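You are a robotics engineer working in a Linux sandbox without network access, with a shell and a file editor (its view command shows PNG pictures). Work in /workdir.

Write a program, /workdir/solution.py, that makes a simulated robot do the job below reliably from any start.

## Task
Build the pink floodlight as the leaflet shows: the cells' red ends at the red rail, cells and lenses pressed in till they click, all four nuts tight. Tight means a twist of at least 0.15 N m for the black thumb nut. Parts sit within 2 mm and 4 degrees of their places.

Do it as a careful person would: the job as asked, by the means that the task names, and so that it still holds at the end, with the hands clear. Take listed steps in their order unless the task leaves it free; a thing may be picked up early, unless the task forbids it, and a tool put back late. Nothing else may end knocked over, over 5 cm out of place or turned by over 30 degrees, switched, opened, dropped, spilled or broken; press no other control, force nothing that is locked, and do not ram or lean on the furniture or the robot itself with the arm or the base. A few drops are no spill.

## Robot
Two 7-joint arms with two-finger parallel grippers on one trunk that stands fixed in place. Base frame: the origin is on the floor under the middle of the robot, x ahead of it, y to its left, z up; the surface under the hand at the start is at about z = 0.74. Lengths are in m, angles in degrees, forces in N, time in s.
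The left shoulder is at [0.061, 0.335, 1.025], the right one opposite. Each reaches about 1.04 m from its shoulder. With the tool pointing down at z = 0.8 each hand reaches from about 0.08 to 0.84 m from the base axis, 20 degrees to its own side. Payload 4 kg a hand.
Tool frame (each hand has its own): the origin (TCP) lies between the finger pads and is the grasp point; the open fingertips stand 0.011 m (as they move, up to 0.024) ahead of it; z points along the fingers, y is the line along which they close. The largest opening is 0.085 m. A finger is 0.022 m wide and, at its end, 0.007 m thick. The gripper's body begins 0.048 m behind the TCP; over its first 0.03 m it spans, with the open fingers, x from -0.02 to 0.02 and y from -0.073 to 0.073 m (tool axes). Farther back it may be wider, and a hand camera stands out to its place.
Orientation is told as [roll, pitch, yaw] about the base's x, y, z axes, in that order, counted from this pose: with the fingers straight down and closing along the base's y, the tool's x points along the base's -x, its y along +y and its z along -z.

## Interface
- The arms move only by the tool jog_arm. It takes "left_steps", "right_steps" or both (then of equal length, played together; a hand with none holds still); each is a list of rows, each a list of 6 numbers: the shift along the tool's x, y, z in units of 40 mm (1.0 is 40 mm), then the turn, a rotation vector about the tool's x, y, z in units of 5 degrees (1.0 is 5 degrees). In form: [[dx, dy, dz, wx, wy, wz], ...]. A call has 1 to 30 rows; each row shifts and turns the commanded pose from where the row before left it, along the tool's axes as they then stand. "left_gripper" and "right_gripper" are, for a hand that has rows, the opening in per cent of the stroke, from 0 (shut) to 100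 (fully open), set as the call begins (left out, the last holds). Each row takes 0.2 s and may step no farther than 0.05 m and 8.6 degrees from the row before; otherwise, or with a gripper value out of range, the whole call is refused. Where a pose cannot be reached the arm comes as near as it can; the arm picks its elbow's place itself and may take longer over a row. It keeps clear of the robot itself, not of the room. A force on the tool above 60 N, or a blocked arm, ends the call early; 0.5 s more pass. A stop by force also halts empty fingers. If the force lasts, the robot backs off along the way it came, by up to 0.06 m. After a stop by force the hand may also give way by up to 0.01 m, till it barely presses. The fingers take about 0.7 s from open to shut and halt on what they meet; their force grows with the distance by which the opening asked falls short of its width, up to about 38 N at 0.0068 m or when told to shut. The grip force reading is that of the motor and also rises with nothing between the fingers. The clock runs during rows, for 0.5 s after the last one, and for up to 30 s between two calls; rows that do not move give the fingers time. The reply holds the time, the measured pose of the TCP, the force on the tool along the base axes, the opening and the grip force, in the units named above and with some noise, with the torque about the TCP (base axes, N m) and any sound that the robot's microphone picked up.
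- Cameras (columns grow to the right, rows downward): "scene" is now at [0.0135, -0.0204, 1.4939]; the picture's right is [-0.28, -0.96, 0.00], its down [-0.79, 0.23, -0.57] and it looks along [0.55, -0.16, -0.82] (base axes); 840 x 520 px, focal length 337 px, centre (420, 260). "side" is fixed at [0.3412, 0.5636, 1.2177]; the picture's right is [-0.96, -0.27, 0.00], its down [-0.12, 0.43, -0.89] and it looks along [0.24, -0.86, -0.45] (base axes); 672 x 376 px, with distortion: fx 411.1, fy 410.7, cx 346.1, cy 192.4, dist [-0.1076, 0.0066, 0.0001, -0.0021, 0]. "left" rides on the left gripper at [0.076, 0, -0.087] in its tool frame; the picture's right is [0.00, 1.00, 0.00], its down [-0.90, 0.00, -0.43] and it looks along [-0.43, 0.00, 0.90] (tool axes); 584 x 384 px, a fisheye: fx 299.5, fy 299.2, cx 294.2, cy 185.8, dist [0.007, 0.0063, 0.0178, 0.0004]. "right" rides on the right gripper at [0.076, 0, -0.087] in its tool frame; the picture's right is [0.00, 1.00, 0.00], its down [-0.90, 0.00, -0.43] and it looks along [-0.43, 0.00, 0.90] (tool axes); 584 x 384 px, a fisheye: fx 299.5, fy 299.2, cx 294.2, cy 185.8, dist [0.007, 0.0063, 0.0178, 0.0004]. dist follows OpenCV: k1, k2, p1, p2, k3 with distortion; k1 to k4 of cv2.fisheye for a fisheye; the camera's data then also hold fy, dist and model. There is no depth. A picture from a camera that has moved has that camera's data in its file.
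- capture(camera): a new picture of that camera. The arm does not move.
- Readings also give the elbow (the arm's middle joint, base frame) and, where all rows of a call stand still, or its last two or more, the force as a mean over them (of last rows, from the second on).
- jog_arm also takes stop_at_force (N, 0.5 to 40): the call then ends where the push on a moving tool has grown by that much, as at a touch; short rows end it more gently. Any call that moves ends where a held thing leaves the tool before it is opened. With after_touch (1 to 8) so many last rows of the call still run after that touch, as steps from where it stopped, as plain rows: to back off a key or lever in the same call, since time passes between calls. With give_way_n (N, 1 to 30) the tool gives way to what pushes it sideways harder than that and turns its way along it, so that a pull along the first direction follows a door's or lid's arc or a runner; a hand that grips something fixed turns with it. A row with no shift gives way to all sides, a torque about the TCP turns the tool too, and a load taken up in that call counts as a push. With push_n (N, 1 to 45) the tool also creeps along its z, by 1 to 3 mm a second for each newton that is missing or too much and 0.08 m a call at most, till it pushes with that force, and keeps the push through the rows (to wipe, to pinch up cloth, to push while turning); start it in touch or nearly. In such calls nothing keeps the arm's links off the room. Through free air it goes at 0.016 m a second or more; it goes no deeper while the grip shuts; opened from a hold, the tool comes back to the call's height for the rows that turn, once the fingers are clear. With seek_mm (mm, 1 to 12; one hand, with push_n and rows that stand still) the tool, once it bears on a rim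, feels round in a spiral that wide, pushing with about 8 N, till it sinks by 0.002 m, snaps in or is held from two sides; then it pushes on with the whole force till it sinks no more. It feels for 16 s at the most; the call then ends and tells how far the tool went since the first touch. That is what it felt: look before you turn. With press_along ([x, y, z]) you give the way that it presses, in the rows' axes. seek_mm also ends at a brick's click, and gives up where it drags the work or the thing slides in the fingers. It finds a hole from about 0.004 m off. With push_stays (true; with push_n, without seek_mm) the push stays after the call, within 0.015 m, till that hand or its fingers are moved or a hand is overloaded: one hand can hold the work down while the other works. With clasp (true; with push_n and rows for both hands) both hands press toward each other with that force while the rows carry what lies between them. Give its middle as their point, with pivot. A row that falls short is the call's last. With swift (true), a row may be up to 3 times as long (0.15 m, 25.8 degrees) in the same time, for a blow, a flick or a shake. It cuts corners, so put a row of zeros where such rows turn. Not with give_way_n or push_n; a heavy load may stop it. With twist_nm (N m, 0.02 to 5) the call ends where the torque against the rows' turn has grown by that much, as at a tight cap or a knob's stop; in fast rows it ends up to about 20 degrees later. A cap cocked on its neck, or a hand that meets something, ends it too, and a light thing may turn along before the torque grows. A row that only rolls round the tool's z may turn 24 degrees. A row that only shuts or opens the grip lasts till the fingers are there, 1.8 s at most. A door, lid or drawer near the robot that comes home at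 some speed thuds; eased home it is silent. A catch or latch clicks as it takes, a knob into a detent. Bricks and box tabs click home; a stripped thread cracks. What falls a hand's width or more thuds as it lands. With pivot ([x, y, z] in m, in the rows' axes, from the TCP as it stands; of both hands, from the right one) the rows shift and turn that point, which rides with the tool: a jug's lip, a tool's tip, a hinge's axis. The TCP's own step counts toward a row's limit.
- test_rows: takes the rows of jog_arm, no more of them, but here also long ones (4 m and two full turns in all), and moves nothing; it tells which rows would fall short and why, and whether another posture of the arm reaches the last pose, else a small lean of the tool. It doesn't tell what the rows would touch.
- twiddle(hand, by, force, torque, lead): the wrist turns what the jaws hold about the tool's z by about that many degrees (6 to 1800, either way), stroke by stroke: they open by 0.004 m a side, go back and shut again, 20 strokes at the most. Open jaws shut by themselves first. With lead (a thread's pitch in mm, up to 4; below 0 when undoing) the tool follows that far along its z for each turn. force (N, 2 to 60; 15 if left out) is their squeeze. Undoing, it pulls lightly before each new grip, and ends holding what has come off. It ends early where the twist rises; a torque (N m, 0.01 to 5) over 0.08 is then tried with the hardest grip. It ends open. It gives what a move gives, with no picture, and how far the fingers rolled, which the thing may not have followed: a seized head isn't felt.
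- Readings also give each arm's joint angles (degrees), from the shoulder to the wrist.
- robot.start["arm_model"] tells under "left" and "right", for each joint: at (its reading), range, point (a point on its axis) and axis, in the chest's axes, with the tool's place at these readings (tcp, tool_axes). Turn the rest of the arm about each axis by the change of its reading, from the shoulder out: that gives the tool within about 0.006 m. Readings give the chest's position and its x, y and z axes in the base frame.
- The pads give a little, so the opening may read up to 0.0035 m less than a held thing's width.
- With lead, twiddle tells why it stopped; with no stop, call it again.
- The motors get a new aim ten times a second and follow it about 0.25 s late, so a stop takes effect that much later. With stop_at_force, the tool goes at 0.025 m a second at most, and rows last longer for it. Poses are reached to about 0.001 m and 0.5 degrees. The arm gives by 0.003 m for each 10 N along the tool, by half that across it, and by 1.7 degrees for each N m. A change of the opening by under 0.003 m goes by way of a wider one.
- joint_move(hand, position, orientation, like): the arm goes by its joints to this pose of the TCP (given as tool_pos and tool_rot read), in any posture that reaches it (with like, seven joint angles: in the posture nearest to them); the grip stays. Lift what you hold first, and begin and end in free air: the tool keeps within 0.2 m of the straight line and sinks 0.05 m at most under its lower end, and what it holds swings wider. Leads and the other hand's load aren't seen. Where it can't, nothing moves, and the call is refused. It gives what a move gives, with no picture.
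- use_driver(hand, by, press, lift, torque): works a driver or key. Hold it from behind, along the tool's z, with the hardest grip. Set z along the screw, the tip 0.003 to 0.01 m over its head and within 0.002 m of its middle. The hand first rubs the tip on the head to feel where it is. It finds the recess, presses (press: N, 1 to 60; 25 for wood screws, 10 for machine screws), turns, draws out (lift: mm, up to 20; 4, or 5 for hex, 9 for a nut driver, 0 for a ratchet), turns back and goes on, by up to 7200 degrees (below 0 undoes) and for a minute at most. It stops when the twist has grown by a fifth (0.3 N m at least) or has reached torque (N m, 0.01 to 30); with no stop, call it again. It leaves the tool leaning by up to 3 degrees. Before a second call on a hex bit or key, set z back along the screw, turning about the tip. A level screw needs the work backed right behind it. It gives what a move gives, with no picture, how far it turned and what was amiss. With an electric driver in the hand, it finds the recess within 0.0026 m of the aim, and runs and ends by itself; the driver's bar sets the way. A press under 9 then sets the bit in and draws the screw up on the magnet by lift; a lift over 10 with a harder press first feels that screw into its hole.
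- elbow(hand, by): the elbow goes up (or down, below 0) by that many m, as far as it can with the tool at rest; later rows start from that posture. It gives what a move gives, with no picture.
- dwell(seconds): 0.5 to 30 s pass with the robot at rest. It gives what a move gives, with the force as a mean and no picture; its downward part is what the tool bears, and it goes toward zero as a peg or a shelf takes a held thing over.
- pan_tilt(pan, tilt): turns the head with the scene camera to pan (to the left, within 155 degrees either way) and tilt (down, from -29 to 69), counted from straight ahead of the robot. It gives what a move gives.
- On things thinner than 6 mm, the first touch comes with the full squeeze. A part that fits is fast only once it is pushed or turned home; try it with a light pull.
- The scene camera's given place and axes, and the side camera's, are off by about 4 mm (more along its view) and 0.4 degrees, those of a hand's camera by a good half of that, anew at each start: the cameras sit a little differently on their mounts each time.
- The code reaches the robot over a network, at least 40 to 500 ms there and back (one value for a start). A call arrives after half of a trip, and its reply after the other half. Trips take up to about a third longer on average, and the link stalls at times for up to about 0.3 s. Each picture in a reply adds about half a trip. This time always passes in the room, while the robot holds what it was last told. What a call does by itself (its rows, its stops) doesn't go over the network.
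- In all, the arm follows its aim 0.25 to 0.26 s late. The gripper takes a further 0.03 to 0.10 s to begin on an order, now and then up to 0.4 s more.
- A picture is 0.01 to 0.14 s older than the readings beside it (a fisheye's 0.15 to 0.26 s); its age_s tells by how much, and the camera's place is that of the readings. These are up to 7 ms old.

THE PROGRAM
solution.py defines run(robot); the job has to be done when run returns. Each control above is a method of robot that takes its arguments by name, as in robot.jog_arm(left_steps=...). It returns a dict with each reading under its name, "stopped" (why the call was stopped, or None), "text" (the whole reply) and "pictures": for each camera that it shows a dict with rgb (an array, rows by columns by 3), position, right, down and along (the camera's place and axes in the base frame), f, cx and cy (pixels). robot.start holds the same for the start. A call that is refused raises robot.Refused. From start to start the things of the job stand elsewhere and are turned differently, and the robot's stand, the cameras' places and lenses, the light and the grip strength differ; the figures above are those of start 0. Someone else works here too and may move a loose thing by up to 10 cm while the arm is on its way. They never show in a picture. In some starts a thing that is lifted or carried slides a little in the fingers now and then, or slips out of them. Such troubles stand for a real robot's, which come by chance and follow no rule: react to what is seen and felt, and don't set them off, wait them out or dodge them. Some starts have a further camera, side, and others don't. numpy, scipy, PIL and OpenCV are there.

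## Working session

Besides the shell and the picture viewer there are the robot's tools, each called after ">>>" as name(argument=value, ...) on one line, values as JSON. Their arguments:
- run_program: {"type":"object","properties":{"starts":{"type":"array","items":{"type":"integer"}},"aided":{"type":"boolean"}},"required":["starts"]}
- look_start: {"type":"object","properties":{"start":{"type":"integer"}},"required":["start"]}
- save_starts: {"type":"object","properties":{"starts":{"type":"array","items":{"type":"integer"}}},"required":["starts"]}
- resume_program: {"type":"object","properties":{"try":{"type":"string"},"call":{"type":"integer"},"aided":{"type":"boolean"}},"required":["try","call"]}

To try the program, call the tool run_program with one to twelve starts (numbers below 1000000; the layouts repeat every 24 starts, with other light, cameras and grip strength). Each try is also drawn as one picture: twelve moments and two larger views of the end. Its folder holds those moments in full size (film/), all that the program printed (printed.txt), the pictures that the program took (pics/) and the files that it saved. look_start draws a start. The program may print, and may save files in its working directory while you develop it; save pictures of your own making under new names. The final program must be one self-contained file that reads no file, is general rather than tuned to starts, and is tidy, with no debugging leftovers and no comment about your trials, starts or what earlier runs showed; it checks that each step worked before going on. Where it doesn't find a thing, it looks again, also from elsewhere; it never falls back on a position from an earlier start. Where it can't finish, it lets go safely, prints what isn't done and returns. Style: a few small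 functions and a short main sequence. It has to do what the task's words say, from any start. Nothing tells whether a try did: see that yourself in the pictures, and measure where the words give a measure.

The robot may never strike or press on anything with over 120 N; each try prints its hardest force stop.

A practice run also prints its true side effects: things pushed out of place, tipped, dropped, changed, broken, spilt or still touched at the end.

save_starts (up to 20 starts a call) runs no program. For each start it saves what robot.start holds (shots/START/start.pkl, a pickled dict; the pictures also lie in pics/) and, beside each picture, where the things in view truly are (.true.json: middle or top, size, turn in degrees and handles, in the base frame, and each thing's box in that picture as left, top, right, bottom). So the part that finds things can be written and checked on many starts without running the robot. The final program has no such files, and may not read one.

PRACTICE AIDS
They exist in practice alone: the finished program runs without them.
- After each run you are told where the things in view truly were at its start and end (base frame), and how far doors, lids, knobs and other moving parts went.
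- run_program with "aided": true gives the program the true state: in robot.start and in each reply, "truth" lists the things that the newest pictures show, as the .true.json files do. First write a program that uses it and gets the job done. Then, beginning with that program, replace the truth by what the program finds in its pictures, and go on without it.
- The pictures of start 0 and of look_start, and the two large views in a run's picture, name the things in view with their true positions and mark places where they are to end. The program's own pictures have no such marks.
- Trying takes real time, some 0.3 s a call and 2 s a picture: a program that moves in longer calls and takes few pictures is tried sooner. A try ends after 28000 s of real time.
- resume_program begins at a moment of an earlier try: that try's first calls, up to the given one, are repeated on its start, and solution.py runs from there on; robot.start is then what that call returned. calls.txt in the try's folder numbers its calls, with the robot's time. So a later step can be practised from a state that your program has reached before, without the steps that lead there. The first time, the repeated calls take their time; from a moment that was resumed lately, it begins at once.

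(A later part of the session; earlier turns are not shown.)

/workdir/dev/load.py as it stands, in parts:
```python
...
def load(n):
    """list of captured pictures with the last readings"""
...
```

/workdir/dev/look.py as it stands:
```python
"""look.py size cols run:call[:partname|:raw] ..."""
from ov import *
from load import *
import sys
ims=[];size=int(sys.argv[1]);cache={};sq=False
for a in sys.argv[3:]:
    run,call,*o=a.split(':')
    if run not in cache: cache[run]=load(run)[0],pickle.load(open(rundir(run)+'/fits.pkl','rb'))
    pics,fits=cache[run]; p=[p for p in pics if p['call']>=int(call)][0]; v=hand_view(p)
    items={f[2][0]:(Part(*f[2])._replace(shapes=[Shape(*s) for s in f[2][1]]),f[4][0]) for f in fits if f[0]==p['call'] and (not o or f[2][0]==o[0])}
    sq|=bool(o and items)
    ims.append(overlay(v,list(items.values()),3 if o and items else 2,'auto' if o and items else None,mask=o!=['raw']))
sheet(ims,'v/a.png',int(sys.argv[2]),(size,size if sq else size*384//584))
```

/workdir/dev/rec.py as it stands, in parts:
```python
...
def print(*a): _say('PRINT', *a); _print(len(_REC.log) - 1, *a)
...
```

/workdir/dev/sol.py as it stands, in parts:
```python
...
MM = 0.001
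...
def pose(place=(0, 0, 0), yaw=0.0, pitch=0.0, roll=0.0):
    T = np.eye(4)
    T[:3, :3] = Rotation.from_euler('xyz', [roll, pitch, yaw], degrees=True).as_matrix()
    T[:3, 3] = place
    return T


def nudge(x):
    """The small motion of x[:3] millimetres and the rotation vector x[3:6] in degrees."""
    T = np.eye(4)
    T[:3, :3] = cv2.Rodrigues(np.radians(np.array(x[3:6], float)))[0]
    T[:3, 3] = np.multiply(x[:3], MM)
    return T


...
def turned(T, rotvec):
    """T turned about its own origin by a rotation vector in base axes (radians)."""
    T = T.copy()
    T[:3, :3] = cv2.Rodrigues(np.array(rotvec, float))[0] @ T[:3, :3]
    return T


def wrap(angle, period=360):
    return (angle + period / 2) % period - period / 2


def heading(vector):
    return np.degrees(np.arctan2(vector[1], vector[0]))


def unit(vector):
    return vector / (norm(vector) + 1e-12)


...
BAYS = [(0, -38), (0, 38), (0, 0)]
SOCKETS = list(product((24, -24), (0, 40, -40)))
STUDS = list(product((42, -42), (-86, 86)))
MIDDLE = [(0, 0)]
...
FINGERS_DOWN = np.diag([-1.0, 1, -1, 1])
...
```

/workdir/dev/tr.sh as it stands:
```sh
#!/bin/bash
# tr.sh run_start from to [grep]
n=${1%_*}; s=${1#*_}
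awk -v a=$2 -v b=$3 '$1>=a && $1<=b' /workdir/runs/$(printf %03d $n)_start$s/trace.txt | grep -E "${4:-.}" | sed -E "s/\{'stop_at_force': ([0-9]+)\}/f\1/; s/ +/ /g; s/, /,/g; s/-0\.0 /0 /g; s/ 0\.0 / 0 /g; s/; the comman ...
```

```bash
cd /workdir && dev/tr.sh 22_11 100 152 'fit |TAKE|PRINT|lower|jog' | awk '!(/fit regard/ && seen[$1]++)' | cut -c1-150; for s in 0 2 6 8 9 10 11 14 15 16 17 19; do echo -n "$s: "; dev/tr.sh 22_$s 0 600 'TAKE|lower' | awk '/TAKE/{printf " %s",substr($3,1,2)} /lower/{printf "%s",($3=="True"?"+":"-"$4)}'; echo; done; grep -l pop runs/022*/trace.txt
```

```text
100 fit take cell 614.4 375.1 740.8 | 0 -2.3 -64.3 q 0.77 d [-0.1 -0.4 0.6] TRUE 614 375 738 y116 t166
102 jog l t 202.0 f5 [0.6144,0.3776,0.7675] [0.2,5.2,115.7] F [-0.4,0.3,0.0] M 0 g 0.0301 
103 TAKE cell left cost 0.3 gap 0.0179 real 565
105 fit regard cell 683.2 17.8 834.6 | -0.2 0.2 -0.1 q 0.98 d [1.2 0. 0.1] TRUE 683 18 829 y179 t165
105 fit track case 681.6 18.6 740.0 | 0 0.1 -0.2 q 0.96 d [-0.3 0.1 -0. ] TRUE 682 19 740 y0 t0
107 fit regard cell 682.3 18.5 778.1 | -0.1 0.4 -0.1 q 0.94 d [-0.2 0.1 0.1] TRUE 682 19 773 y179 t165
107 fit track case 681.7 18.7 739.8 | 0 0 -0.1 q 0.78 d [ 0. 0.1 -0.2] TRUE 682 19 740 y0 t0
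109 jog l t 214.0 f4 [0.6802,0.0186,0.7825] [0.1,3.8,179.9] F [0.6,-0.3,-0.3] M -0.01 g 0.0179 STOP
110 jog l t 216.5 f13 [0.6806,0.0184,0.776] [0.2,3.9,179.9] F [0.3,1.1,0.7] M 0.01 g 0.0179 STOP heard: snap
110 lower True 1.5
115 fit track case 682.0 18.2 740.0 | 0 0 -0.1 q 0.74 d [ 0.3 -0.5 0. ] TRUE 682 18 740 y0 t0
115 fit seen_in_place cell 681.9 18.4 748.0 | 0 0.0 0 q 0.97 d [-0.1 0.1 0. ] TRUE 682 18 746 y-180 t164
121 fit examine board 547.2 -298.2 740.0 | 0 0 131.7 q 1.00 d [-0.1 -0.1 0. ] TRUE 547 -298 740 y132 t0
123 fit take board 547.3 -298.3 740.0 | -0.1 0 131.6 q 0.99 d [ 0.1 -0.1 -0. ] TRUE 547 -298 740 y132 t0
125 jog r t 237.2 f5 [0.5448,-0.3,0.7735] [0.2,6.0,-138.0] F [0.1,-0.4,-0.1] M -0.01 g 0.0246 
126 TAKE board right cost 0.9 gap 0.0119 real 667
128 fit regard board 679.4 18.9 828.3 | 0.4 0 -179.9 q 0.45 d [ 0.2 0.4 -0.6] TRUE 679 18 826 y-180 t0
130 fit regard board 678.9 17.4 809.0 | 0.2 -0.1 -179.9 q 0.98 d [0. 0. 0.] TRUE 679 17 808 y-180 t0
132 jog r t 247.7 f4 [0.6797,0.0158,0.8327] [-0.1,5.8,-90.0] F [0.3,0.3,0.1] M 0 g 0.0119 STOP
132 lower False 28.3
134 fit regard board 679.9 17.8 808.7 | 0.2 -0.1 -179.9 q 0.97 d [-0. 0. 0.] TRUE 680 18 808 y-180 t0
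136 jog r t 252.4 f4 [0.6796,0.0165,0.8327] [0.0,5.6,-89.9] F [-0.7,-0.3,0.3] M -0.02 g 0.0119 STOP
136 lower False 28.3
138 fit regard board 679.9 19.1 809.2 | 0 -0.2 -179.9 q 0.97 d [-0.1 0. -0. ] TRUE 680 19 808 y-180 t0
140 jog r t 257.1 f4 [0.6785,0.017,0.8325] [0.4,5.8,-89.8] F [-0.4,0.1,0.5] M 0 g 0.0119 STOP
140 lower False 28.0
142 fit regard board 679.7 19.6 810.0 | 0.3 0 -179.8 q 0.98 d [-0.1 -0. -0. ] TRUE 680 19 808 y-180 t1
144 jog r t 261.8 f4 [0.6807,0.017,0.8328] [0.2,5.4,-89.9] F [-0.1,-0.2,0.4] M 0 g 0.0119 STOP
144 lower False 28.3
146 fit regard board 679.1 18.8 808.2 | 0.1 -0.1 -179.9 q 0.97 d [-0. 0. -0.] TRUE 679 19 807 y-180 t1
148 jog r t 266.4 f4 [0.6806,0.0174,0.8329] [0.3,5.3,-89.9] F [0.5,-1.1,0.0] M 0.03 g 0.0119 STOP
148 lower False 28.4
150 fit regard board 680.0 19.2 807.3 | 0.1 -0.2 -179.9 q 0.98 d [-0.1 0. 0. ] TRUE 680 19 806 y-180 t1
152 jog r t 271.2 f4 [0.6805,0.0149,0.8329] [0.7,5.5,-89.8] F [0.2,-0.6,1.2] M -0.01 g 0.0119 STOP
152 lower False 28.4
152 PRINT the board does not go into its place; trying again
0:  ce+ ce+ ce+ bo+ le+ le+ le+ le+ le+ le+ fi+ fr+ nu nu+ nu nu nu nu nu
2:  ce+ ce+ ce+ bo+ le+ le+ le+ le+ le+ le+ fi+ fr+ nu+ nu-3.3-3.3-2.6-3.0-3.1-3.2 nu+ nu+ nu+ fr fr
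6:  ce+ ce-14.8+ ce-16.6+ bo+ le+ le+ le+ le+ le+ le le+ fi+ fr+ nu nu+ nu nu nu nu nu
8:  ce+ ce+ ce+ bo-21.4-21.8-22.1-21.6-21.6-21.8 bo+ le+ le+ le+ le+ le+ le+ fi+ fr-14.3-13.9+ nu+ nu nu nu nu nu
9:  ce+ ce+ ce+ bo+ le+ le+ le+ le+ le+ le+ fi+
10:  ce+ ce+ ce+ bo+ le+ le+ le+ le+ le+ le+ fi+ fr+ nu+ nu nu nu nu nu
11:  ce+ ce+ ce+ bo-28.3-28.3-28.0-28.3-28.4-28.4 bo-27.7-27.8-27.5-27.3-27.0-27.0 bo-27.7-27.1-26.9-26.5-26.8-26.9 bo-27.9-27.7-27.1-27.2-26.7-26.1 bo-27.5-26.5-26.9-26.7-26.4-26.6
14:  ce ce ce+ ce+ ce+ bo+ le+ le+ le+ le+ le+ le+ fi+ fr-13.0+ nu+ nu+ nu+ nu+ fr fr
15:  ce ce+ ce+ ce+ bo+ le+ le+ le+ le+ le+ le+ fi+ fr+ nu-2.0+ nu+ nu+ nu+ fr fr
16:  ce ce+ ce-2.7-0.6-3.2 ce+ ce ce+ bo+ le+ le+ le+ le+ le+ le+ fi+ fr+ nu-2.2-2.8-1.9-2.9+ nu+ nu+ nu+ fr fr
17:  ce+ ce+ ce+ bo+ le+ le+ le+ le+ le+ le+ fi+ fr+ nu+ nu+ nu-2.0+ nu+ fr fr
19:  ce+ ce+ ce+ bo+ le+ le+ le+ le+ le+ le+ fi+ fr-14.2-14.1+ nu+ nu nu nu nu nu
runs/022_start17/trace.txt
runs/022_start8/trace.txt
```

```bash
cd /workdir && cat dev/t18.py; python dev/t18.py 22_11 right 0 160 | cut -c1-160
```

```text
from ov import *
from load import *
import sys
log=pickle.load(open(rundir(sys.argv[1])+'/log.pkl','rb')); arm=sys.argv[2]
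P=lambda r:pose(r[arm+'_tool_pos'],*r[arm+'_tool_rot'][::-1])@FINGERS_DOWN
C=None
for i,(name,kw,r) in enumerate(log):
    if name=='joint_move' and kw['hand']==arm: C=pose(kw['position'],*kw['orientation'][::-1])@FINGERS_DOWN
    if arm+'_steps' in kw and C is not None:
        for row in kw[arm+'_steps']: C=C@nudge(np.array(row)*[40,40,40,5,5,5])
        reset=bool(r['stopped']) or 'measured one' in r['text']
        if int(sys.argv[3])<=i<=int(sys.argv[4]): print(i,len(kw[arm+'_steps']),kw.get('stop_at_force',''),'meas',P(r)[:3,3]*1000,'meas-cmd',(P(r)-C)[:3,3]*1000,Rotation.from_matrix(P(r)[:3,:3]@C[:3,:3].T).as_rotvec(degrees=True),r[arm+'_finger_gap'],'RESET'*reset)
        if reset: C=P(r)
17 19  meas [507.2 126.  862. ] meas-cmd [ 0.71  1.24 -3.  ] [0.08 0.12 0.18] 0.0851 
19 14  meas [553.5 208.3 859.7] meas-cmd [0.52 0.18 0.7 ] [ 0.07 -0.01 -0.1 ] 0.0851 
21 14  meas [604.1  67.5 865.2] meas-cmd [-1.66  0.89  0.25] [ 0.23 -0.01  0.18] 0.0851 
23 13  meas [479.3 131.  853.5] meas-cmd [-0.05  1.13  0.25] [-0.22  0.01 -0.06] 0.0851 
25 14  meas [639.7 112.3 857.6] meas-cmd [-0.89 -1.14 -1.42] [-0.18 -0.16  0.17] 0.0851 
27 14  meas [553.7  73.1 865.1] meas-cmd [-0.31 -0.3   0.08] [-0.   -0.   -0.02] 0.0851 
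118 8  meas [ 494.3 -244.9  862. ] meas-cmd [-0.64  2.22  0.04] [-0.14  0.    0.09] 0.0851 
120 3  meas [ 543.3 -297.7  861.2] meas-cmd [-2.21  1.98 -0.81] [-0.08 -0.07 -0.01] 0.0851 
122 4  meas [ 544.5 -298.7  799.1] meas-cmd [-1.19  0.93  0.53] [-0.12 -0.19  0.29] 0.0247 
124 3  meas [ 544.1 -298.5  794.3] meas-cmd [-1.6   1.25 -0.24] [-0.21 -0.11  0.39] 0.0238 
125 9 5 meas [ 544.8 -300.   773.5] meas-cmd [-0.91 -0.27 -0.03] [-0.21 -0.11  0.39] 0.0246 
126 1  meas [ 545.  -300.1  774.1] meas-cmd [-0.71 -0.37  0.57] [-0.21 -0.11  0.39] 0.0119 
127 20  meas [679.2  15.4 862.4] meas-cmd [-2.82  0.14  0.39] [0.1  0.   0.18] 0.0119 
129 2  meas [678.7  14.7 845.5] meas-cmd [-3.12 -0.69  0.07] [-0.21  0.02  0.18] 0.0119 
131 4  meas [680.1  16.2 838.6] meas-cmd [-1.62  0.79 -0.8 ] [-0.23  0.06  0.18] 0.0119 
132 17 4 meas [679.7  15.8 832.7] meas-cmd [-2.07  0.33 33.3 ] [-0.03  0.16  0.09] 0.0119 RESET
133 2  meas [679.7  15.1 845.1] meas-cmd [-0.02 -0.71 -0.37] [-0.2  -0.1   0.09] 0.0119 
135 4  meas [680.1  14.9 839.5] meas-cmd [ 0.39 -0.92  0.06] [-0.14 -0.04  0.11] 0.0119 
136 18 4 meas [679.6  16.5 832.7] meas-cmd [ 0.01  0.68 33.26] [-0.14 -0.04  0.11] 0.0119 RESET
137 2  meas [679.8  16.4 845.7] meas-cmd [ 0.1  -0.15  0.23] [0. 0. 0.] 0.0119 
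139 4  meas [679.3  16.6 839.6] meas-cmd [0.7  0.06 0.16] [ 0.14  0.08 -0.01] 0.0119 
140 17 4 meas [678.5  17.  832.5] meas-cmd [-0.06  0.56 33.05] [ 0.34 -0.32  0.05] 0.0119 RESET
141 2  meas [679.4  17.1 846.5] meas-cmd [-0.11  0.11  1.03] [-0.5   0.1   0.01] 0.0119 
143 4  meas [680.1  15.5 839.9] meas-cmd [-0.45 -1.6   0.44] [-0.44  0.18 -0.1 ] 0.0119 
144 17 4 meas [680.7  17.  832.8] meas-cmd [ 0.01 -0.2  33.33] [-0.34  0.28 -0.09] 0.0119 RESET
145 2  meas [678.9  16.2 844.7] meas-cmd [-0.76 -0.81 -0.75] [-0.1  -0.1  -0.01] 0.0119 
147 4  meas [679.8  18.  838.2] meas-cmd [ 0.12 -0.07 -1.33] [0.04 0.02 0.04] 0.0119 
148 18 4 meas [680.6  17.4 832.9] meas-cmd [ 1.   -0.54 33.46] [0.04 0.02 0.04] 0.0119 RESET
149 2  meas [679.8  16.6 843.8] meas-cmd [-0.84  0.16 -1.66] [0. 0. 0.] 0.0119 
151 4  meas [680.   15.3 838.9] meas-cmd [-0.57 -0.08 -0.64] [ 0.04 -0.37  0.03] 0.0119 
152 18 4 meas [680.5  14.9 832.9] meas-cmd [ 0.03 -0.45 33.43] [ 0.24 -0.27  0.03] 0.0119 RESET
153 17  meas [ 543.4 -299.3  864.2] meas-cmd [-2.25  0.59  3.17] [-0.31 -0.08  0.05] 0.0119 
154 4  meas [ 544.3 -299.2  798.6] meas-cmd [-1.53  0.56  1.12] [-0.24 -0.01  0.06] 0.0119 
155 13 4 meas [ 545.6 -299.6  777. ] meas-cmd [-0.27  0.13  7.48] [-0.38 -0.    0.05] 0.0119 RESET
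156 1  meas [ 544.4 -298.6  776.8] meas-cmd [-1.2  1.  -0.2] [0. 0. 0.] 0.0204 
157 4  meas [ 545.9 -299.6  792.7] meas-cmd [ 0.33 -0.08  0.71] [ 0.  -0.   0.1] 0.0204 
158 4  meas [ 545.3 -299.7  864.2] meas-cmd [-0.09 -0.51  2.22] [-0.07 -0.07  0.09] 0.0204 
```

```bash
cd /workdir && cat > dev/t20.py <<'E'
from ov import *
from load import *
rv=lambda A,B:Rotation.from_matrix(A[:3,:3]@B[:3,:3].T).as_rotvec()
def skew(v): return np.cross(np.eye(3),v)
segs=[]
for d in sorted(glob.glob('runs/022*')):
  log=pickle.load(open(d+'/log.pkl','rb'))
  for arm in('left','right'):
    P=lambda r:pose(r[arm+'_tool_pos'],*r[arm+'_tool_rot'][::-1])@FINGERS_DOWN
    seg=None
    for i,(name,kw,r) in enumerate(log):
        if name=='joint_move' and kw['hand']==arm:
            C=pose(kw['position'],*kw['orientation'][::-1])@FINGERS_DOWN; seg=dict(C0=C,M0=P(r),obs=[],id=(d[8:],arm,i),text=r['text']); segs.append(seg)
        elif seg is not None and not seg['obs'] and 'time' in r and arm+'_steps' not in kw: seg['M1']=P(r)
        if arm+'_steps' in kw and seg is not None:
            for row in kw[arm+'_steps']: C=C@nudge(np.array(row)*[40,40,40,5,5,5])
            if r['stopped'] or 'twist_nm' in kw or 'measured one' in r['text']: seg=None; continue
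            seg['obs'].append((C,P(r),0.5 if 'stop_at_force' in kw else 1.2))
print([l for l in segs[3]['text'].split('\n') if not l.startswith(('left_','right_','chest'))])
X=[];Y=[];Z=[];A=[]
for s in segs:
    if len(s['obs'])<6: continue
    H=[];y=[]
    for C,M,sg in s['obs']:
        l=(C-s['C0'])[:3,3]
        H+= [np.c_[np.eye(3),-skew(l)]/(sg*MM), np.c_[np.zeros((3,3)),np.eye(3)]/np.radians(.15)]
        y+= [(M-C)[:3,3]/(sg*MM), rv(M,C)/np.radians(.15)]
    x=np.linalg.lstsq(np.vstack(H),np.concatenate(y),rcond=None)[0]
    X.append(np.r_[x[:3]/MM,np.degrees(x[3:])]); A.append(s['id'][1])
    for L,M in((Y,s['M0']),(Z,s.get('M1',s['M0']))): L.append(np.r_[(M-s['C0'])[:3,3]/MM,np.degrees(rv(M,s['C0']))])
X,Y,Z=map(np.array,(X,Y,Z)); A=np.array(A)
for a in('left','right'):
    k=A==a
    print(a,k.sum(),'\n fitted D mean',X[k].mean(0),'sd',X[k].std(0),'\n meas0 mean',Y[k].mean(0),'sd',Y[k].std(0),'\n D-meas0',(X-Y)[k].mean(0),(X-Y)[k].std(0),'\n D-meas1',(X-Z)[k].mean(0),(X-Z)[k].std(0),'\n corr',np.array([np.corrcoef(X[k,j],Y[k,j])[0,1] for j in range(6)]))
ids=[s['id'] for s in segs if len(s['obs'])>=6]
for i,x,y in zip(ids,X,Y):
    if i[0] in('_start11','_start2'): print(i,x,y)
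E
python dev/t20.py | cut -c1-170
```

```text
['time: 16.2', 'head pan, tilt: [-16.4, 55.4]']
left 66 
 fitted D mean [-0.    0.01  0.12  0.01 -0.02  0.01] sd [0.67 0.45 0.58 0.11 0.08 0.11] 
 meas0 mean [-0.14  0.14  0.14  0.02 -0.07  0.05] sd [0.34 0.35 0.27 0.15 0.12 0.14] 
 D-meas0 [ 0.13 -0.13 -0.02 -0.01  0.06 -0.03] [0.74 0.55 0.62 0.14 0.12 0.14] 
 D-meas1 [-0.03  0.04  0.07 -0.    0.01  0.01] [0.72 0.5  0.62 0.12 0.11 0.14] 
 corr [0.04 0.06 0.08 0.49 0.4  0.36]
right 173 
 fitted D mean [-0.04  0.    0.   -0.02 -0.01  0.01] sd [0.58 0.45 0.63 0.1  0.09 0.09] 
 meas0 mean [-0.22 -0.15  0.08 -0.05 -0.08  0.01] sd [0.33 0.26 0.32 0.14 0.11 0.12] 
 D-meas0 [ 0.18  0.15 -0.08  0.03  0.07 -0.  ] [0.66 0.53 0.68 0.15 0.13 0.12] 
 D-meas1 [ 0.13  0.08 -0.05  0.03  0.05 -0.01] [0.63 0.53 0.66 0.15 0.13 0.13] 
 corr [ 0.03 -0.05  0.08  0.23  0.21  0.29]
('_start11', 'left', 1) [-0.65  0.38 -0.49 -0.09 -0.01  0.04] [ 0.   0.   0.2 -0.   0.2  0.1]
('_start11', 'left', 47) [-1.16 -0.21 -0.15 -0.01 -0.04  0.09] [ 0.2 -0.1  0.4 -0.1  0.  -0.1]
('_start11', 'left', 70) [-0.51 -0.07 -0.24  0.07 -0.05 -0.01] [-0.3  0.2  0.6  0.1 -0.1  0. ]
('_start11', 'left', 93) [ 0.51 -0.33 -0.21 -0.02  0.1   0.07] [-0.1 -0.2  0.4  0.2 -0.3 -0.1]
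('_start11', 'right', 2) [ 0.14  0.22 -0.53 -0.   -0.01  0.04] [-0.6  0.1 -0.6  0.   0.   0.1]
('_start11', 'right', 29) [-0.67  0.15  0.38 -0.14 -0.06  0.22] [-0.3  0.1  0.  -0.1 -0.1  0.2]
('_start11', 'right', 159) [ 0.17  0.75 -0.51  0.06 -0.01 -0.07] [ 0.   0.1 -0.3  0.3 -0.1  0.2]
('_start11', 'right', 209) [ 0.19 -0.35 -0.42  0.12 -0.01 -0.03] [-0.3  0.   0.1  0.1 -0.2  0.1]
('_start11', 'right', 255) [ 0.47 -0.09  0.31  0.01 -0.08  0.07] [-0.7  0.1  0.4 -0.2 -0.1 -0. ]
('_start11', 'right', 301) [-0.09 -0.03  0.27  0.03  0.11  0.02] [-0.5 -0.1  0.5  0.   0.   0.1]
('_start2', 'left', 1) [-0.53 -0.57  1.97  0.11 -0.02  0.08] [0.  0.3 0.2 0.  0.1 0. ]
('_start2', 'left', 16) [-0.2   0.22 -0.21  0.02 -0.02  0.01] [-0.2 -0.1  0.3 -0.2 -0.1  0.1]
('_start2', 'left', 58) [-0.59 -0.61 -0.2   0.   -0.01  0.05] [-0.3 -0.2  0.2  0.   0.1 -0.1]
('_start2', 'left', 81) [ 0.23 -0.37 -0.37 -0.05 -0.01 -0.03] [-0.2  0.5 -0.2 -0.2 -0.1 -0. ]
('_start2', 'left', 104) [ 0.8   0.76  0.01 -0.18 -0.19 -0.22] [-0.1 -0.1  0.2  0.3 -0.2  0.4]
('_start2', 'left', 170) [ 0.54 -0.    0.15 -0.21 -0.13 -0.03] [-0.2  0.3 -0.2 -0.2 -0.1 -0. ]
('_start2', 'left', 236) [-0.84  0.7  -0.62  0.06  0.02  0.08] [-0.7  0.1 -0.2  0.1 -0.1  0.1]
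('_start2', 'left', 304) [-0.06  0.23  0.44  0.3  -0.07  0.2 ] [ 0.   0.6  0.5  0.3 -0.2  0.2]
('_start2', 'left', 369) [-0.45 -0.61 -0.21 -0.03  0.    0.07] [-0.4  0.1  0.6  0.2 -0.2  0.1]
('_start2', 'left', 394) [ 1.44  0.19 -1.65  0.04  0.1   0.08] [-0.5  0.  -0.2  0.1  0.   0.2]
('_start2', 'right', 2) [-0.53  0.37  0.2  -0.02  0.02 -0.07] [-0.1 -0.1  0.1  0.2  0.1  0.1]
('_start2', 'right', 35) [-0.3  -0.35 -0.51  0.01 -0.16  0.17] [-0.9 -0.1 -0.1 -0.1 -0.3  0.1]
('_start2', 'right', 126) [ 0.7   0.07  0.15 -0.04  0.01  0.08] [-0.9 -0.2  0.  -0.  -0.2 -0.1]
('_start2', 'right', 148) [ 0.21 -0.39  0.63  0.09  0.05  0.27] [-0.3 -0.3  0.4  0.1  0.   0.2]
('_start2', 'right', 192) [-0.36  0.66 -0.24 -0.07 -0.04 -0.05] [-0.6  0.1  0.2 -0.  -0.1  0. ]
('_start2', 'right', 214) [-0.35  0.22  0.36  0.03 -0.23  0.18] [ 0.2 -0.1  0.5  0.1 -0.2  0.1]
('_start2', 'right', 258) [-0.07  0.42  0.17 -0.09  0.02  0.01] [-0.1  0.2 -0.6 -0.  -0.1  0. ]
('_start2', 'right', 280) [-2.45  0.01 -2.69  0.3  -0.39 -0.03] [ 0.5 -0.6  0.2  0.2  0.   0. ]
('_start2', 'right', 372) [ 0.08 -0.26  0.34  0.14 -0.08  0.1 ] [-0.8 -0.3 -0.6  0.1 -0.2  0. ]
('_start2', 'right', 416) [ 0.33 -0.89 -2.7   0.23 -0.07  0.12] [-0.1 -0.5 -0.7  0.1  0.   0.1]
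```

```bash
cd /workdir && cat > dev/t21.py <<'E'
from ov import *
from load import *
rv=lambda A,B:cv2.Rodrigues(A[:3,:3]@B[:3,:3].T)[0][:,0]
def skew(v): return np.cross(np.eye(3),v)
EV=[]
for d in sorted(glob.glob('runs/02[12]*')):
  log=pickle.load(open(d+'/log.pkl','rb'))
  for arm in('left','right'):
    P=lambda r:pose(r[arm+'_tool_pos'],*r[arm+'_tool_rot'][::-1])@FINGERS_DOWN
    ev=[]
    for i,(name,kw,r) in enumerate(log):
        if 'twist_nm' in kw: break
        if name=='joint_move' and kw['hand']==arm: ev.append(('park',pose(kw['position'],*kw['orientation'][::-1])@FINGERS_DOWN,P(r),0,0))
        elif arm+'_steps' in kw and ev:
            D=np.eye(4)
            for row in kw[arm+'_steps']: D=D@nudge(np.array(row)*[40,40,40,5,5,5])
            speed=max(norm(np.array(kw[arm+'_steps'])[-3:,:3],axis=1))*40
            ev.append(('stop' if r['stopped'] else 'go',D,P(r),kw.get('stop_at_force',0),speed))
    EV.append(ev)
pickle.dump(EV,open('/tmp/ev.pkl','wb'))
def S(p,r): return np.diag(np.square([p*MM]*3+[np.radians(r)]*3))
def run(fast=1.3,slow=.5,rot=.15,qp=.4,qr=.1,pp=.4,pr=.12,reset=False,off=False):
    E=[]
    for ev in EV:
        for kind,D,M,f,speed in ev:
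            if kind=='park': C,Pm=D,S(pp,pr); noise=S(slow,rot)
            else:
                C0,C=C,C@D
                if kind=='stop':
                    w=unit((C-C0)[:3,3]); C=pose(w*(w@(M-C0)[:3,3]))@C0 if f else M
                F=np.eye(6);F[:3,3:]=-skew((C-C0)[:3,3]); Pm=F@Pm@F.T
                if f in(4,5): E.append(np.r_[(M-C)[:2,3]/MM,f])
                if kind=='stop':
                    Pm=Pm+S(qp,qr)
                    if reset: C,Pm=M,S(qp,qr); continue
                if speed==0: continue
                noise=S(slow if f else fast,rot)
            if off: continue
            K=Pm@inv(Pm+noise); x=K@np.r_[(M-C)[:3,3],rv(M,C)]; C=pose(x[:3])@turned(C,x[3:]); Pm=Pm-K@Pm
    E=np.array(E); out=[]
    for f in (4,5):
        n=norm(E[E[:,2]==f,:2],axis=1); out+=[np.sqrt((n**2).mean()),*np.percentile(n,[90,99])]
    return np.array(out)
print('off',run(off=True)); print('kf',run()); print('reset',run(reset=True)); print('reset small',run(reset=True,qp=.2,qr=.05))
for k,vs in dict(fast=(.7,2.5),slow=(.3,1),rot=(.08,.3),qp=(.1,1),qr=(.03,.25),pp=(.2,1),pr=(.06,.25)).items():
    for v in vs: print(k,v,run(**{k:v}))
E
python dev/t21.py
```

```text
off [1.09 1.91 3.39 0.91 1.46 2.7 ]
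kf [0.7  1.06 1.48 0.77 1.28 1.76]
reset [0.71 1.1  1.53 0.77 1.28 1.76]
reset small [0.73 1.12 1.56 0.77 1.28 1.76]
fast 0.7 [0.7  1.1  1.55 0.87 1.4  2.05]
fast 2.5 [0.72 1.1  1.55 0.77 1.22 1.65]
slow 0.3 [0.73 1.09 1.56 0.77 1.22 1.75]
slow 1 [0.69 1.04 1.47 0.77 1.3  1.77]
rot 0.08 [0.72 1.11 1.54 0.8  1.29 1.78]
rot 0.3 [0.69 1.05 1.51 0.78 1.26 1.88]
qp 0.1 [0.71 1.08 1.59 0.77 1.28 1.76]
qp 1 [0.7  1.09 1.51 0.77 1.28 1.76]
qr 0.03 [0.7  1.05 1.48 0.77 1.28 1.76]
qr 0.25 [0.7  1.06 1.48 0.77 1.28 1.76]
pp 0.2 [0.68 1.06 1.43 0.75 1.23 1.77]
pp 1 [0.72 1.09 1.52 0.8  1.26 1.82]
pr 0.06 [0.68 1.03 1.44 0.74 1.22 1.72]
pr 0.25 [0.7  1.07 1.46 0.8  1.33 1.8 ]
```

```bash
cd /workdir && dev/tr.sh 22_11 153 250 'fit |TAKE|PRINT|jog' | awk '!(/fit regard/ && seen[$1]++)' | cut -c1-130 | head -34;  python dev/look.py 584 2 22_11:130 22_11:115 22_11:180 22_8:119
```

```text
155 jog r t 279.6 f4 [0.5456,-0.2996,0.777] [0.3,6.0,-138.0] F [0.6,-0.4,-0.5] M 0 g 0.0119 STOP
161 fit track case 686.5 19.0 740.0 | 0 0.0 -0.8 q 0.38 d [4.5 0.8 0. ] TRUE 687 29 740 y-1 t0
165 fit track case 686.6 29.5 740.0 | 0 0 -1.1 q 0.74 d [-0.1 0.2 0. ] TRUE 687 29 740 y-1 t0
171 fit examine board 547.7 -297.4 740.0 | 0 0 132.0 q 0.99 d [-0. -0.1 0. ] TRUE 548 -298 740 y132 t0
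173 fit take board 547.7 -297.5 740.0 | -0.1 0 132.0 q 0.99 d [-0. -0.1 -0. ] TRUE 548 -298 740 y132 t0
175 jog r t 308.0 f5 [0.5463,-0.2989,0.7741] [-0.1,9.0,-138.1] F [0.3,0.7,0.3] M 0 g 0.0243 
176 TAKE board right cost 1.4 gap 0.012 real 872
178 fit regard board 685.5 29.7 827.1 | -0.2 0.3 178.6 q 0.98 d [ 0.2 0.1 -0. ] TRUE 685 30 827 y179 t0
180 fit regard board 686.1 29.6 808.0 | -0.2 0.2 178.7 q 0.97 d [ 0. -0. 0.] TRUE 686 30 808 y179 t0
182 jog r t 318.6 f4 [0.6866,0.0272,0.8298] [0.2,8.9,-91.3] F [-0.9,-0.3,0.1] M -0.04 g 0.012 STOP
184 fit regard board 686.6 29.5 808.7 | 0 0 178.7 q 0.98 d [-0.1 -0.1 0. ] TRUE 686 29 808 y179 t0
186 jog r t 323.4 f4 [0.6865,0.0267,0.8299] [0.3,8.9,-91.3] F [0.2,0.2,0.4] M -0.06 g 0.012 STOP
188 fit regard board 686.4 29.8 807.6 | 0.1 0 178.7 q 0.98 d [-0. 0. 0.] TRUE 687 30 808 y179 t0
190 jog r t 328.0 f4 [0.6866,0.0267,0.8295] [0.3,8.9,-91.3] F [0.2,0.2,-0.2] M -0.04 g 0.012 STOP
192 fit regard board 686.0 28.3 809.0 | 0.2 -0.1 178.8 q 0.98 d [-0. -0. 0.] TRUE 686 28 808 y179 t1
194 jog r t 332.7 f4 [0.6878,0.0275,0.8293] [0.2,8.9,-91.2] F [0.5,0.2,-1.1] M 0.03 g 0.012 STOP
196 fit regard board 686.7 29.2 810.4 | 0.5 -0.1 178.7 q 0.97 d [-0. -0.1 0. ] TRUE 686 29 809 y179 t1
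198 jog r t 337.5 f4 [0.6861,0.0284,0.829] [0.3,9.4,-91.2] F [1.2,-0.2,0.6] M 0.02 g 0.012 STOP
200 fit regard board 686.3 29.2 808.0 | 0.4 -0.1 178.8 q 0.98 d [ 0. -0.1 0.1] TRUE 686 29 807 y179 t1
202 jog r t 342.2 f4 [0.6862,0.025,0.8289] [0.2,9.9,-91.2] F [1.7,0.7,1.0] M 0 g 0.012 STOP
202 PRINT the board does not go into its place; trying again
205 jog r t 351.1 f4 [0.5453,-0.2999,0.7752] [0.1,9.5,-138.0] F [0.3,-0.6,-0.9] M -0.05 g 0.012 STOP
211 fit track case 690.3 29.8 740.0 | 0 0 -1.7 q 0.56 d [3.7 0.4 0. ] TRUE 691 40 740 y-2 t0
217 fit examine board 547.0 -298.3 740.0 | 0 0 132.0 q 1.00 d [-0.1 0.1 -0. ] TRUE 547 -298 740 y132 t0
219 fit take board 546.9 -298.5 740.0 | 0 0 132.0 q 0.99 d [-0.1 -0.1 -0. ] TRUE 547 -298 740 y132 t0
221 jog r t 376.4 f5 [0.5447,-0.3006,0.7744] [-0.1,9.2,-138.0] F [-0.5,-0.1,0.7] M 0 g 0.0241 
222 TAKE board right cost 1.6 gap 0.0122 real 1058
224 fit regard board 691.0 28.5 827.8 | 0 -0.1 178.2 q 0.97 d [0.2 0. 0. ] TRUE 691 29 828 y178 t0
226 fit regard board 690.6 28.1 809.2 | -0.1 -0.1 178.1 q 0.97 d [0. 0.1 0.1] TRUE 690 28 809 y178 t0
228 jog r t 387.2 f4 [0.6905,0.0264,0.8299] [0.1,9.0,-91.7] F [-0.5,0.7,-0.9] M -0.02 g 0.0122 STOP
230 fit regard board 688.3 29.1 808.5 | 0.2 -0.2 178.2 q 0.98 d [-0.1 -0.2 -0. ] TRUE 688 29 807 y178 t1
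232 jog r t 392.0 f4 [0.6906,0.0275,0.8293] [0.1,9.0,-91.7] F [-0.3,0.4,1.2] M -0.01 g 0.0122 STOP
234 fit regard board 689.0 29.7 808.4 | 0.6 -0.2 178.2 q 0.98 d [ 0. -0.1 0. ] TRUE 689 30 807 y178 t1
236 jog r t 396.7 f4 [0.6891,0.0268,0.8291] [0.2,9.2,-91.7] F [-0.2,0.9,0.2] M 0 g 0.0122 STOP
```

View /workdir/v/a.png

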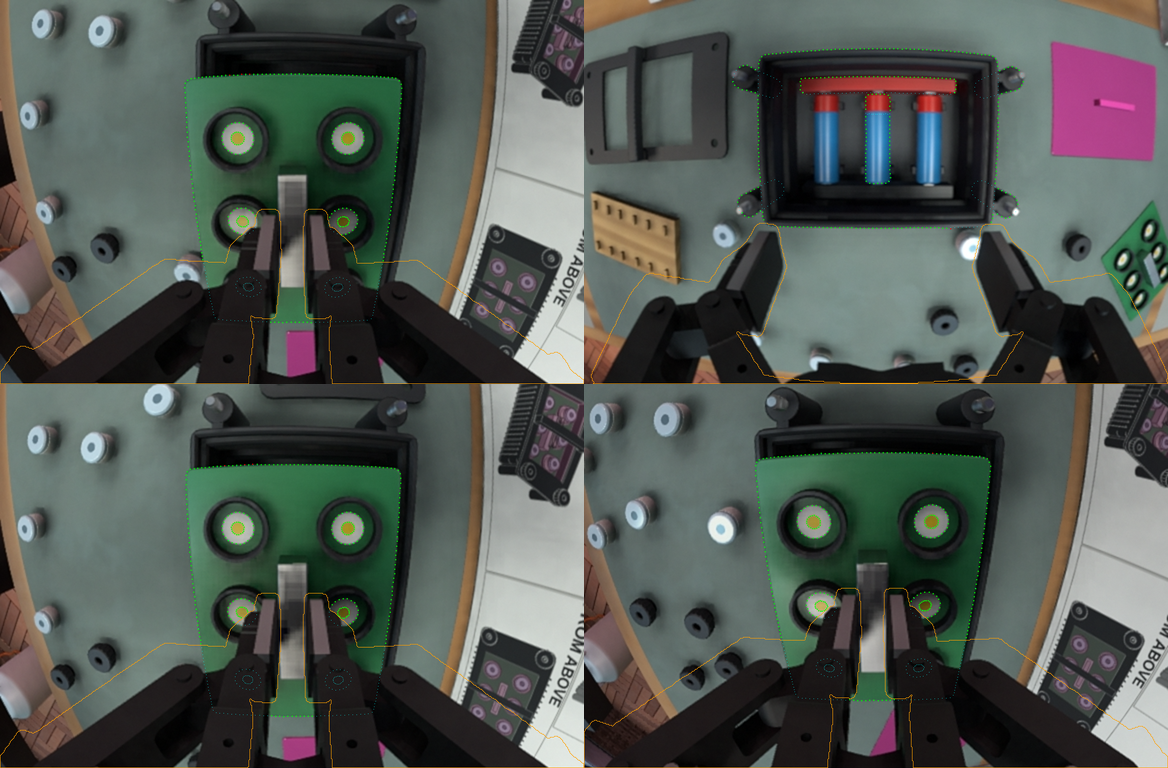

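```bash
cd /workdir && cat > dev/t22.py <<'E'
"""offset of the part against my case estimate at the touch, and of my case estimate against truth"""
from ov import *
from load import *
import sys,collections
NM={'case':'floodlight case'}
R=collections.defaultdict(list)
for d in sorted(glob.glob(f'runs/{sys.argv[1]}*')):
    log=pickle.load(open(d+'/log.pkl','rb')); fits=pickle.load(open(d+'/fits.pkl','rb')); st=pickle.load(open(d+'/states.pkl','rb'))
    reg={}
    for c,who,part,g,(T,q) in fits:
        if who=='regard' and c not in reg: reg[c]=(part[0],T)
    for l in open(d+'/trace.txt'):
        w=l.split()
        if len(w)>1 and w[1]=='lower':
            c=max(k for k in reg if k<int(w[0])); name,T=reg[c]; arm=log[c][1]['camera']
            P=lambda r:pose(r[arm+'_tool_pos'],*r[arm+'_tool_rot'][::-1])@FINGERS_DOWN
            e=next(j for j in range(c,c+9) if 'stop_at_force' in log[j][1])
            case=pickle.loads(st[e])['case']; L=inv(case)@P(log[e][2])@inv(P(log[c-1][2]))@T
            pl=np.array({'cell':BAYS,'lens':SOCKETS,'nut':STUDS}.get(name,MIDDLE)); o=L[:2,3]*1000-pl; k=norm(o,axis=1).argmin()
            t=[t for t in log[c][2].get('truth',[]) if t['name']=='floodlight case']
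            err=(case[:2,3]-t[0]['centre'][:2])*1000 if t else np.full(2,np.nan)
            R[name].append(np.r_[o[k],err,w[2]=='True'])
            if w[2]!='True' and not d.endswith('022_start11'): print(d[5:],w[0],name,arm[0],pl[k],w[3],'off',o[k].round(1),'yaw %.1f'%wrap(heading(L[:3,0]),180),'case err',err.round(1))
for n,v in R.items():
    v=np.array(v); ok=v[v[:,4]==1]; print(n,len(ok),len(v),'off mean',ok[:,:2].mean(0),'max',abs(ok[:,:2]).max(0),'case err mean',np.nanmean(ok[:,2:4],0),'sd',np.nanstd(ok[:,2:4],0))
E
python dev/t22.py 022; dev/tr.sh 22_16 60 112 'fit |TAKE|PRINT|jog' | awk '!(/fit regard/ && seen[$1]++)' | cut -c1-150 | tail -24; grep -h pop runs/022*/trace.txt | cut -c1-170
```

```text
022_start14 330 frame l [0 0] 13.0 off [1.9 0.7] yaw -0.2 case err [-0.9  0.2]
022_start15 343 nut r [ 42 -86] 2.0 off [ 0.6 -0.4] yaw 15.0 case err [-0.7 -0.4]
022_start16 92 cell l [ 0 38] 2.7 off [1.  0.8] yaw 0.3 case err [-0.3  0.1]
022_start16 98 cell l [ 0 38] 0.6 off [2.2 0.4] yaw 0.1 case err [-0.6 -0.1]
022_start16 104 cell l [ 0 38] 3.2 off [-0.9  1.5] yaw -0.0 case err [-0.7  0.4]
022_start16 408 nut r [ 42 -86] 2.2 off [ 1.2 -1.2] yaw 14.6 case err [ 0.1 -0.9]
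022_start16 412 nut r [ 42 -86] 2.8 off [ 1.6 -1.3] yaw 14.6 case err [ 0.3 -0.8]
022_start16 416 nut r [ 42 -86] 1.9 off [ 0.7 -1. ] yaw 14.7 case err [ 0.5 -1. ]
022_start16 420 nut r [ 42 -86] 2.9 off [ 2.6 -1.5] yaw 14.5 case err [ 0.4 -0.9]
022_start17 383 nut r [-42 -86] 2.0 off [ 1.1 -0.9] yaw 14.7 case err [-0.4 -0.8]
022_start19 322 frame l [0 0] 14.2 off [3.1 1.2] yaw 0.1 case err [-0.4  0.1]
022_start19 326 frame l [0 0] 14.1 off [2.9 1.4] yaw 0.1 case err [-0.4  0.1]
022_start2 342 nut l [42 86] 3.3 off [2.3 1.8] yaw -29.8 case err [0.7 0.2]
022_start2 346 nut l [42 86] 3.3 off [2.  1.9] yaw -29.9 case err [0.7 0.1]
022_start2 350 nut l [42 86] 2.6 off [1.  0.2] yaw -30.0 case err [0.9 0.2]
022_start2 354 nut l [42 86] 3.0 off [3.3 1.7] yaw -29.9 case err [ 0.6 -0.5]
022_start2 358 nut l [42 86] 3.1 off [2.2 2.6] yaw -30.0 case err [0.5 0.1]
022_start2 362 nut l [42 86] 3.2 off [2.9 0.3] yaw -30.0 case err [0.7 0. ]
022_start6 75 cell l [ 0 38] 14.8 off [0.9 1.3] yaw 0.1 case err [-0.3  0. ]
022_start6 102 cell r [0 0] 16.6 off [-1.7  0.6] yaw 0.2 case err [-0.6  0.1]
022_start8 121 board r [0 0] 21.4 off [ 0.4 -0.3] yaw -0.0 case err [-1.1 -2.6]
022_start8 125 board r [0 0] 21.8 off [ 0.2 -0.7] yaw -0.1 case err [-1.1 -2.6]
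022_start8 129 board r [0 0] 22.1 off [-0.9 -0.8] yaw -0.0 case err [-1.1 -2.6]
022_start8 133 board r [0 0] 21.6 off [ 1.  -0.5] yaw -0.0 case err [-1.1 -2.6]
022_start8 137 board r [0 0] 21.6 off [-0.1  1.5] yaw -0.0 case err [-1.1 -2.6]
022_start8 141 board r [0 0] 21.8 off [ 0. -1.] yaw 0.1 case err [-1.1 -2.6]
022_start8 364 frame l [0 0] 14.3 off [3.9 1.7] yaw 0.6 case err [-0.  -0.6]
022_start8 368 frame l [0 0] 13.9 off [2.7 1. ] yaw 0.6 case err [-0.  -0.6]
cell 36 41 off mean [0.25 0.04] max [2.16 1.78] case err mean [-0.58 -0.17] sd [0.44 0.39]
board 11 47 off mean [0.15 0.18] max [0.96 1.  ] case err mean [-0.06 -0.35] sd [0.25 0.51]
lens 66 66 off mean [0.2  0.02] max [1.47 1.55] case err mean [-0.04 -0.13] sd [0.48 0.55]
filter 11 11 off mean [ 0.4  -0.13] max [0.74 0.67] case err mean [-0.14  0.19] sd [0.37 0.44]
frame 10 15 off mean [0.63 0.3 ] max [2.34 2.26] case err mean [-0.22 -0.  ] sd [0.36 0.4 ]
nut 25 37 off mean [ 0.38 -0.09] max [1.61 1.48] case err mean [ 0.05 -0.09] sd [0.59 0.45]
 81 fit take cell 520.2 208.7 742.9 | 0 1.2 -142.6 q 0.86 d [ 0. -0. -0.2] TRUE 520 208 737 y37 t129
 83 jog l t 162.5 f5 [0.5251,0.2116,0.7737] [0.0,14.0,37.5] F [0.6,0.5,1.0] M 0 g 0.0302 
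 84 TAKE cell left cost 3.8 gap 0.0182 real 444
 86 fit regard cell 685.2 -83.8 832.9 | 6.0 -0.1 -0.6 q 0.61 d [ 0.3 -0.3 0. ] TRUE 686 -85 826 y178 t136
 86 fit track case 682.1 -122.8 740.0 | 0 0.1 -0.2 q 0.93 d [-1.2 -0.3 0. ] TRUE 683 -123 740 y0 t0
 88 fit regard cell 683.1 -83.7 779.3 | 5.7 0 0.0 q 0.72 d [-0.6 -0. -0.1] TRUE 686 -85 778 y-178 t136
 88 fit track case 682.7 -122.9 739.9 | 0 0.1 -0.3 q 0.64 d [ 0.6 -0.1 -0.1] TRUE 683 -123 740 y0 t0
 90 jog l t 174.7 f4 [0.6816,-0.0875,0.7915] [-5.8,12.2,179.4] F [0.9,-0.3,0.2] M 0.04 g 0.0182 STOP
 91 jog l t 176.8 f13 [0.6831,-0.0882,0.7889] [-5.7,12.7,179.4] F [-0.6,0.3,0.5] M -0.03 g 0.0182 STOP
 92 jog l t 179.4 {'stop_at_force': 22.099999999999998} [0.6829,-0.0882,0.7876] [-5.7,12.6,179.5] F [-1.6,1.6,2.1] M 0.02 g 0.0182 STOP
 94 fit regard cell 687.8 -84.8 777.6 | 5.7 0 -0.4 q 0.42 d [ 2.9 -0.4 0.5] TRUE 688 -86 771 y164 t131
 94 fit track case 685.4 -124.1 740.1 | -0.1 0.1 -1.0 q 0.66 d [ 2.7 -1.2 0.1] TRUE 686 -124 740 y-1 t0
 96 jog l t 184.9 f4 [0.683,-0.0886,0.7879] [-5.6,12.3,178.9] F [-1.4,1.3,1.3] M 0 g 0.0182 STOP
 97 jog l t 186.8 f13 [0.6822,-0.0885,0.7866] [-5.6,12.2,178.9] F [0.1,-0.3,0.8] M 0 g 0.0174 STOP
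 98 jog l t 189.4 {'stop_at_force': 22.099999999999998} [0.6833,-0.0892,0.785] [-5.7,12.2,178.9] F [-2.0,1.3,1.0] M -0.06 g 0.0178 STOP
100 fit regard cell 687.2 -85.7 777.5 | 5.7 -0.1 -0.9 q 0.66 d [-0.3 0.2 -0. ] TRUE 688 -86 773 y167 t130
100 fit track case 686.3 -124.6 740.0 | -0.1 0.1 -1.0 q 0.73 d [ 0.9 -0.5 0. ] TRUE 687 -125 740 y-1 t0
102 jog l t 195.9 f4 [0.6839,-0.0879,0.7855] [-5.3,8.0,178.8] F [-1.4,-0.2,0.4] M 0 g 0.0178 STOP
103 jog l t 198.0 f13 [0.6847,-0.0884,0.7833] [-5.2,8.0,178.8] F [-1.1,0.0,-0.3] M 0.01 g 0.0178 STOP
104 jog l t 200.5 {'stop_at_force': 22.099999999999998} [0.6839,-0.0872,0.7828] [-5.3,7.8,178.8] F [-1.5,-0.8,-0.5] M -0.06 g 0.0178 STOP
106 fit regard cell 687.0 -83.6 777.6 | 5.4 -5.7 -1.1 q 0.78 d [-0.1 -0. -0. ] TRUE 686 -84 770 y172 t130
106 fit track case 685.8 -125.1 740.0 | 0 0 -0.8 q 0.23 d [-0.5 -0.6 0. ] TRUE 686 -125 740 y-1 t12
106 PRINT the case is not where it was; trying again
109 jog l t 211.2 f4 [0.5239,0.2134,0.7759] [-3.8,9.7,36.7] F [-0.5,-0.7,1.0] M 0.02 g 0.0178 STOP
189     jog r t 312.1 {} [0.7058, -0.0893, 0.8027] [-0.2, 0.0, -179.7] F [0.7, 0.1, -0.1] M 0.0 g 0.026  heard: pop
304     jog r t 494.9 {} [0.6615, -0.1581, 0.8028] [0.0, 0.0, 179.8] F [0.1, 0.1, -0.4] M -0.03 g 0.0253  heard: pop
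```

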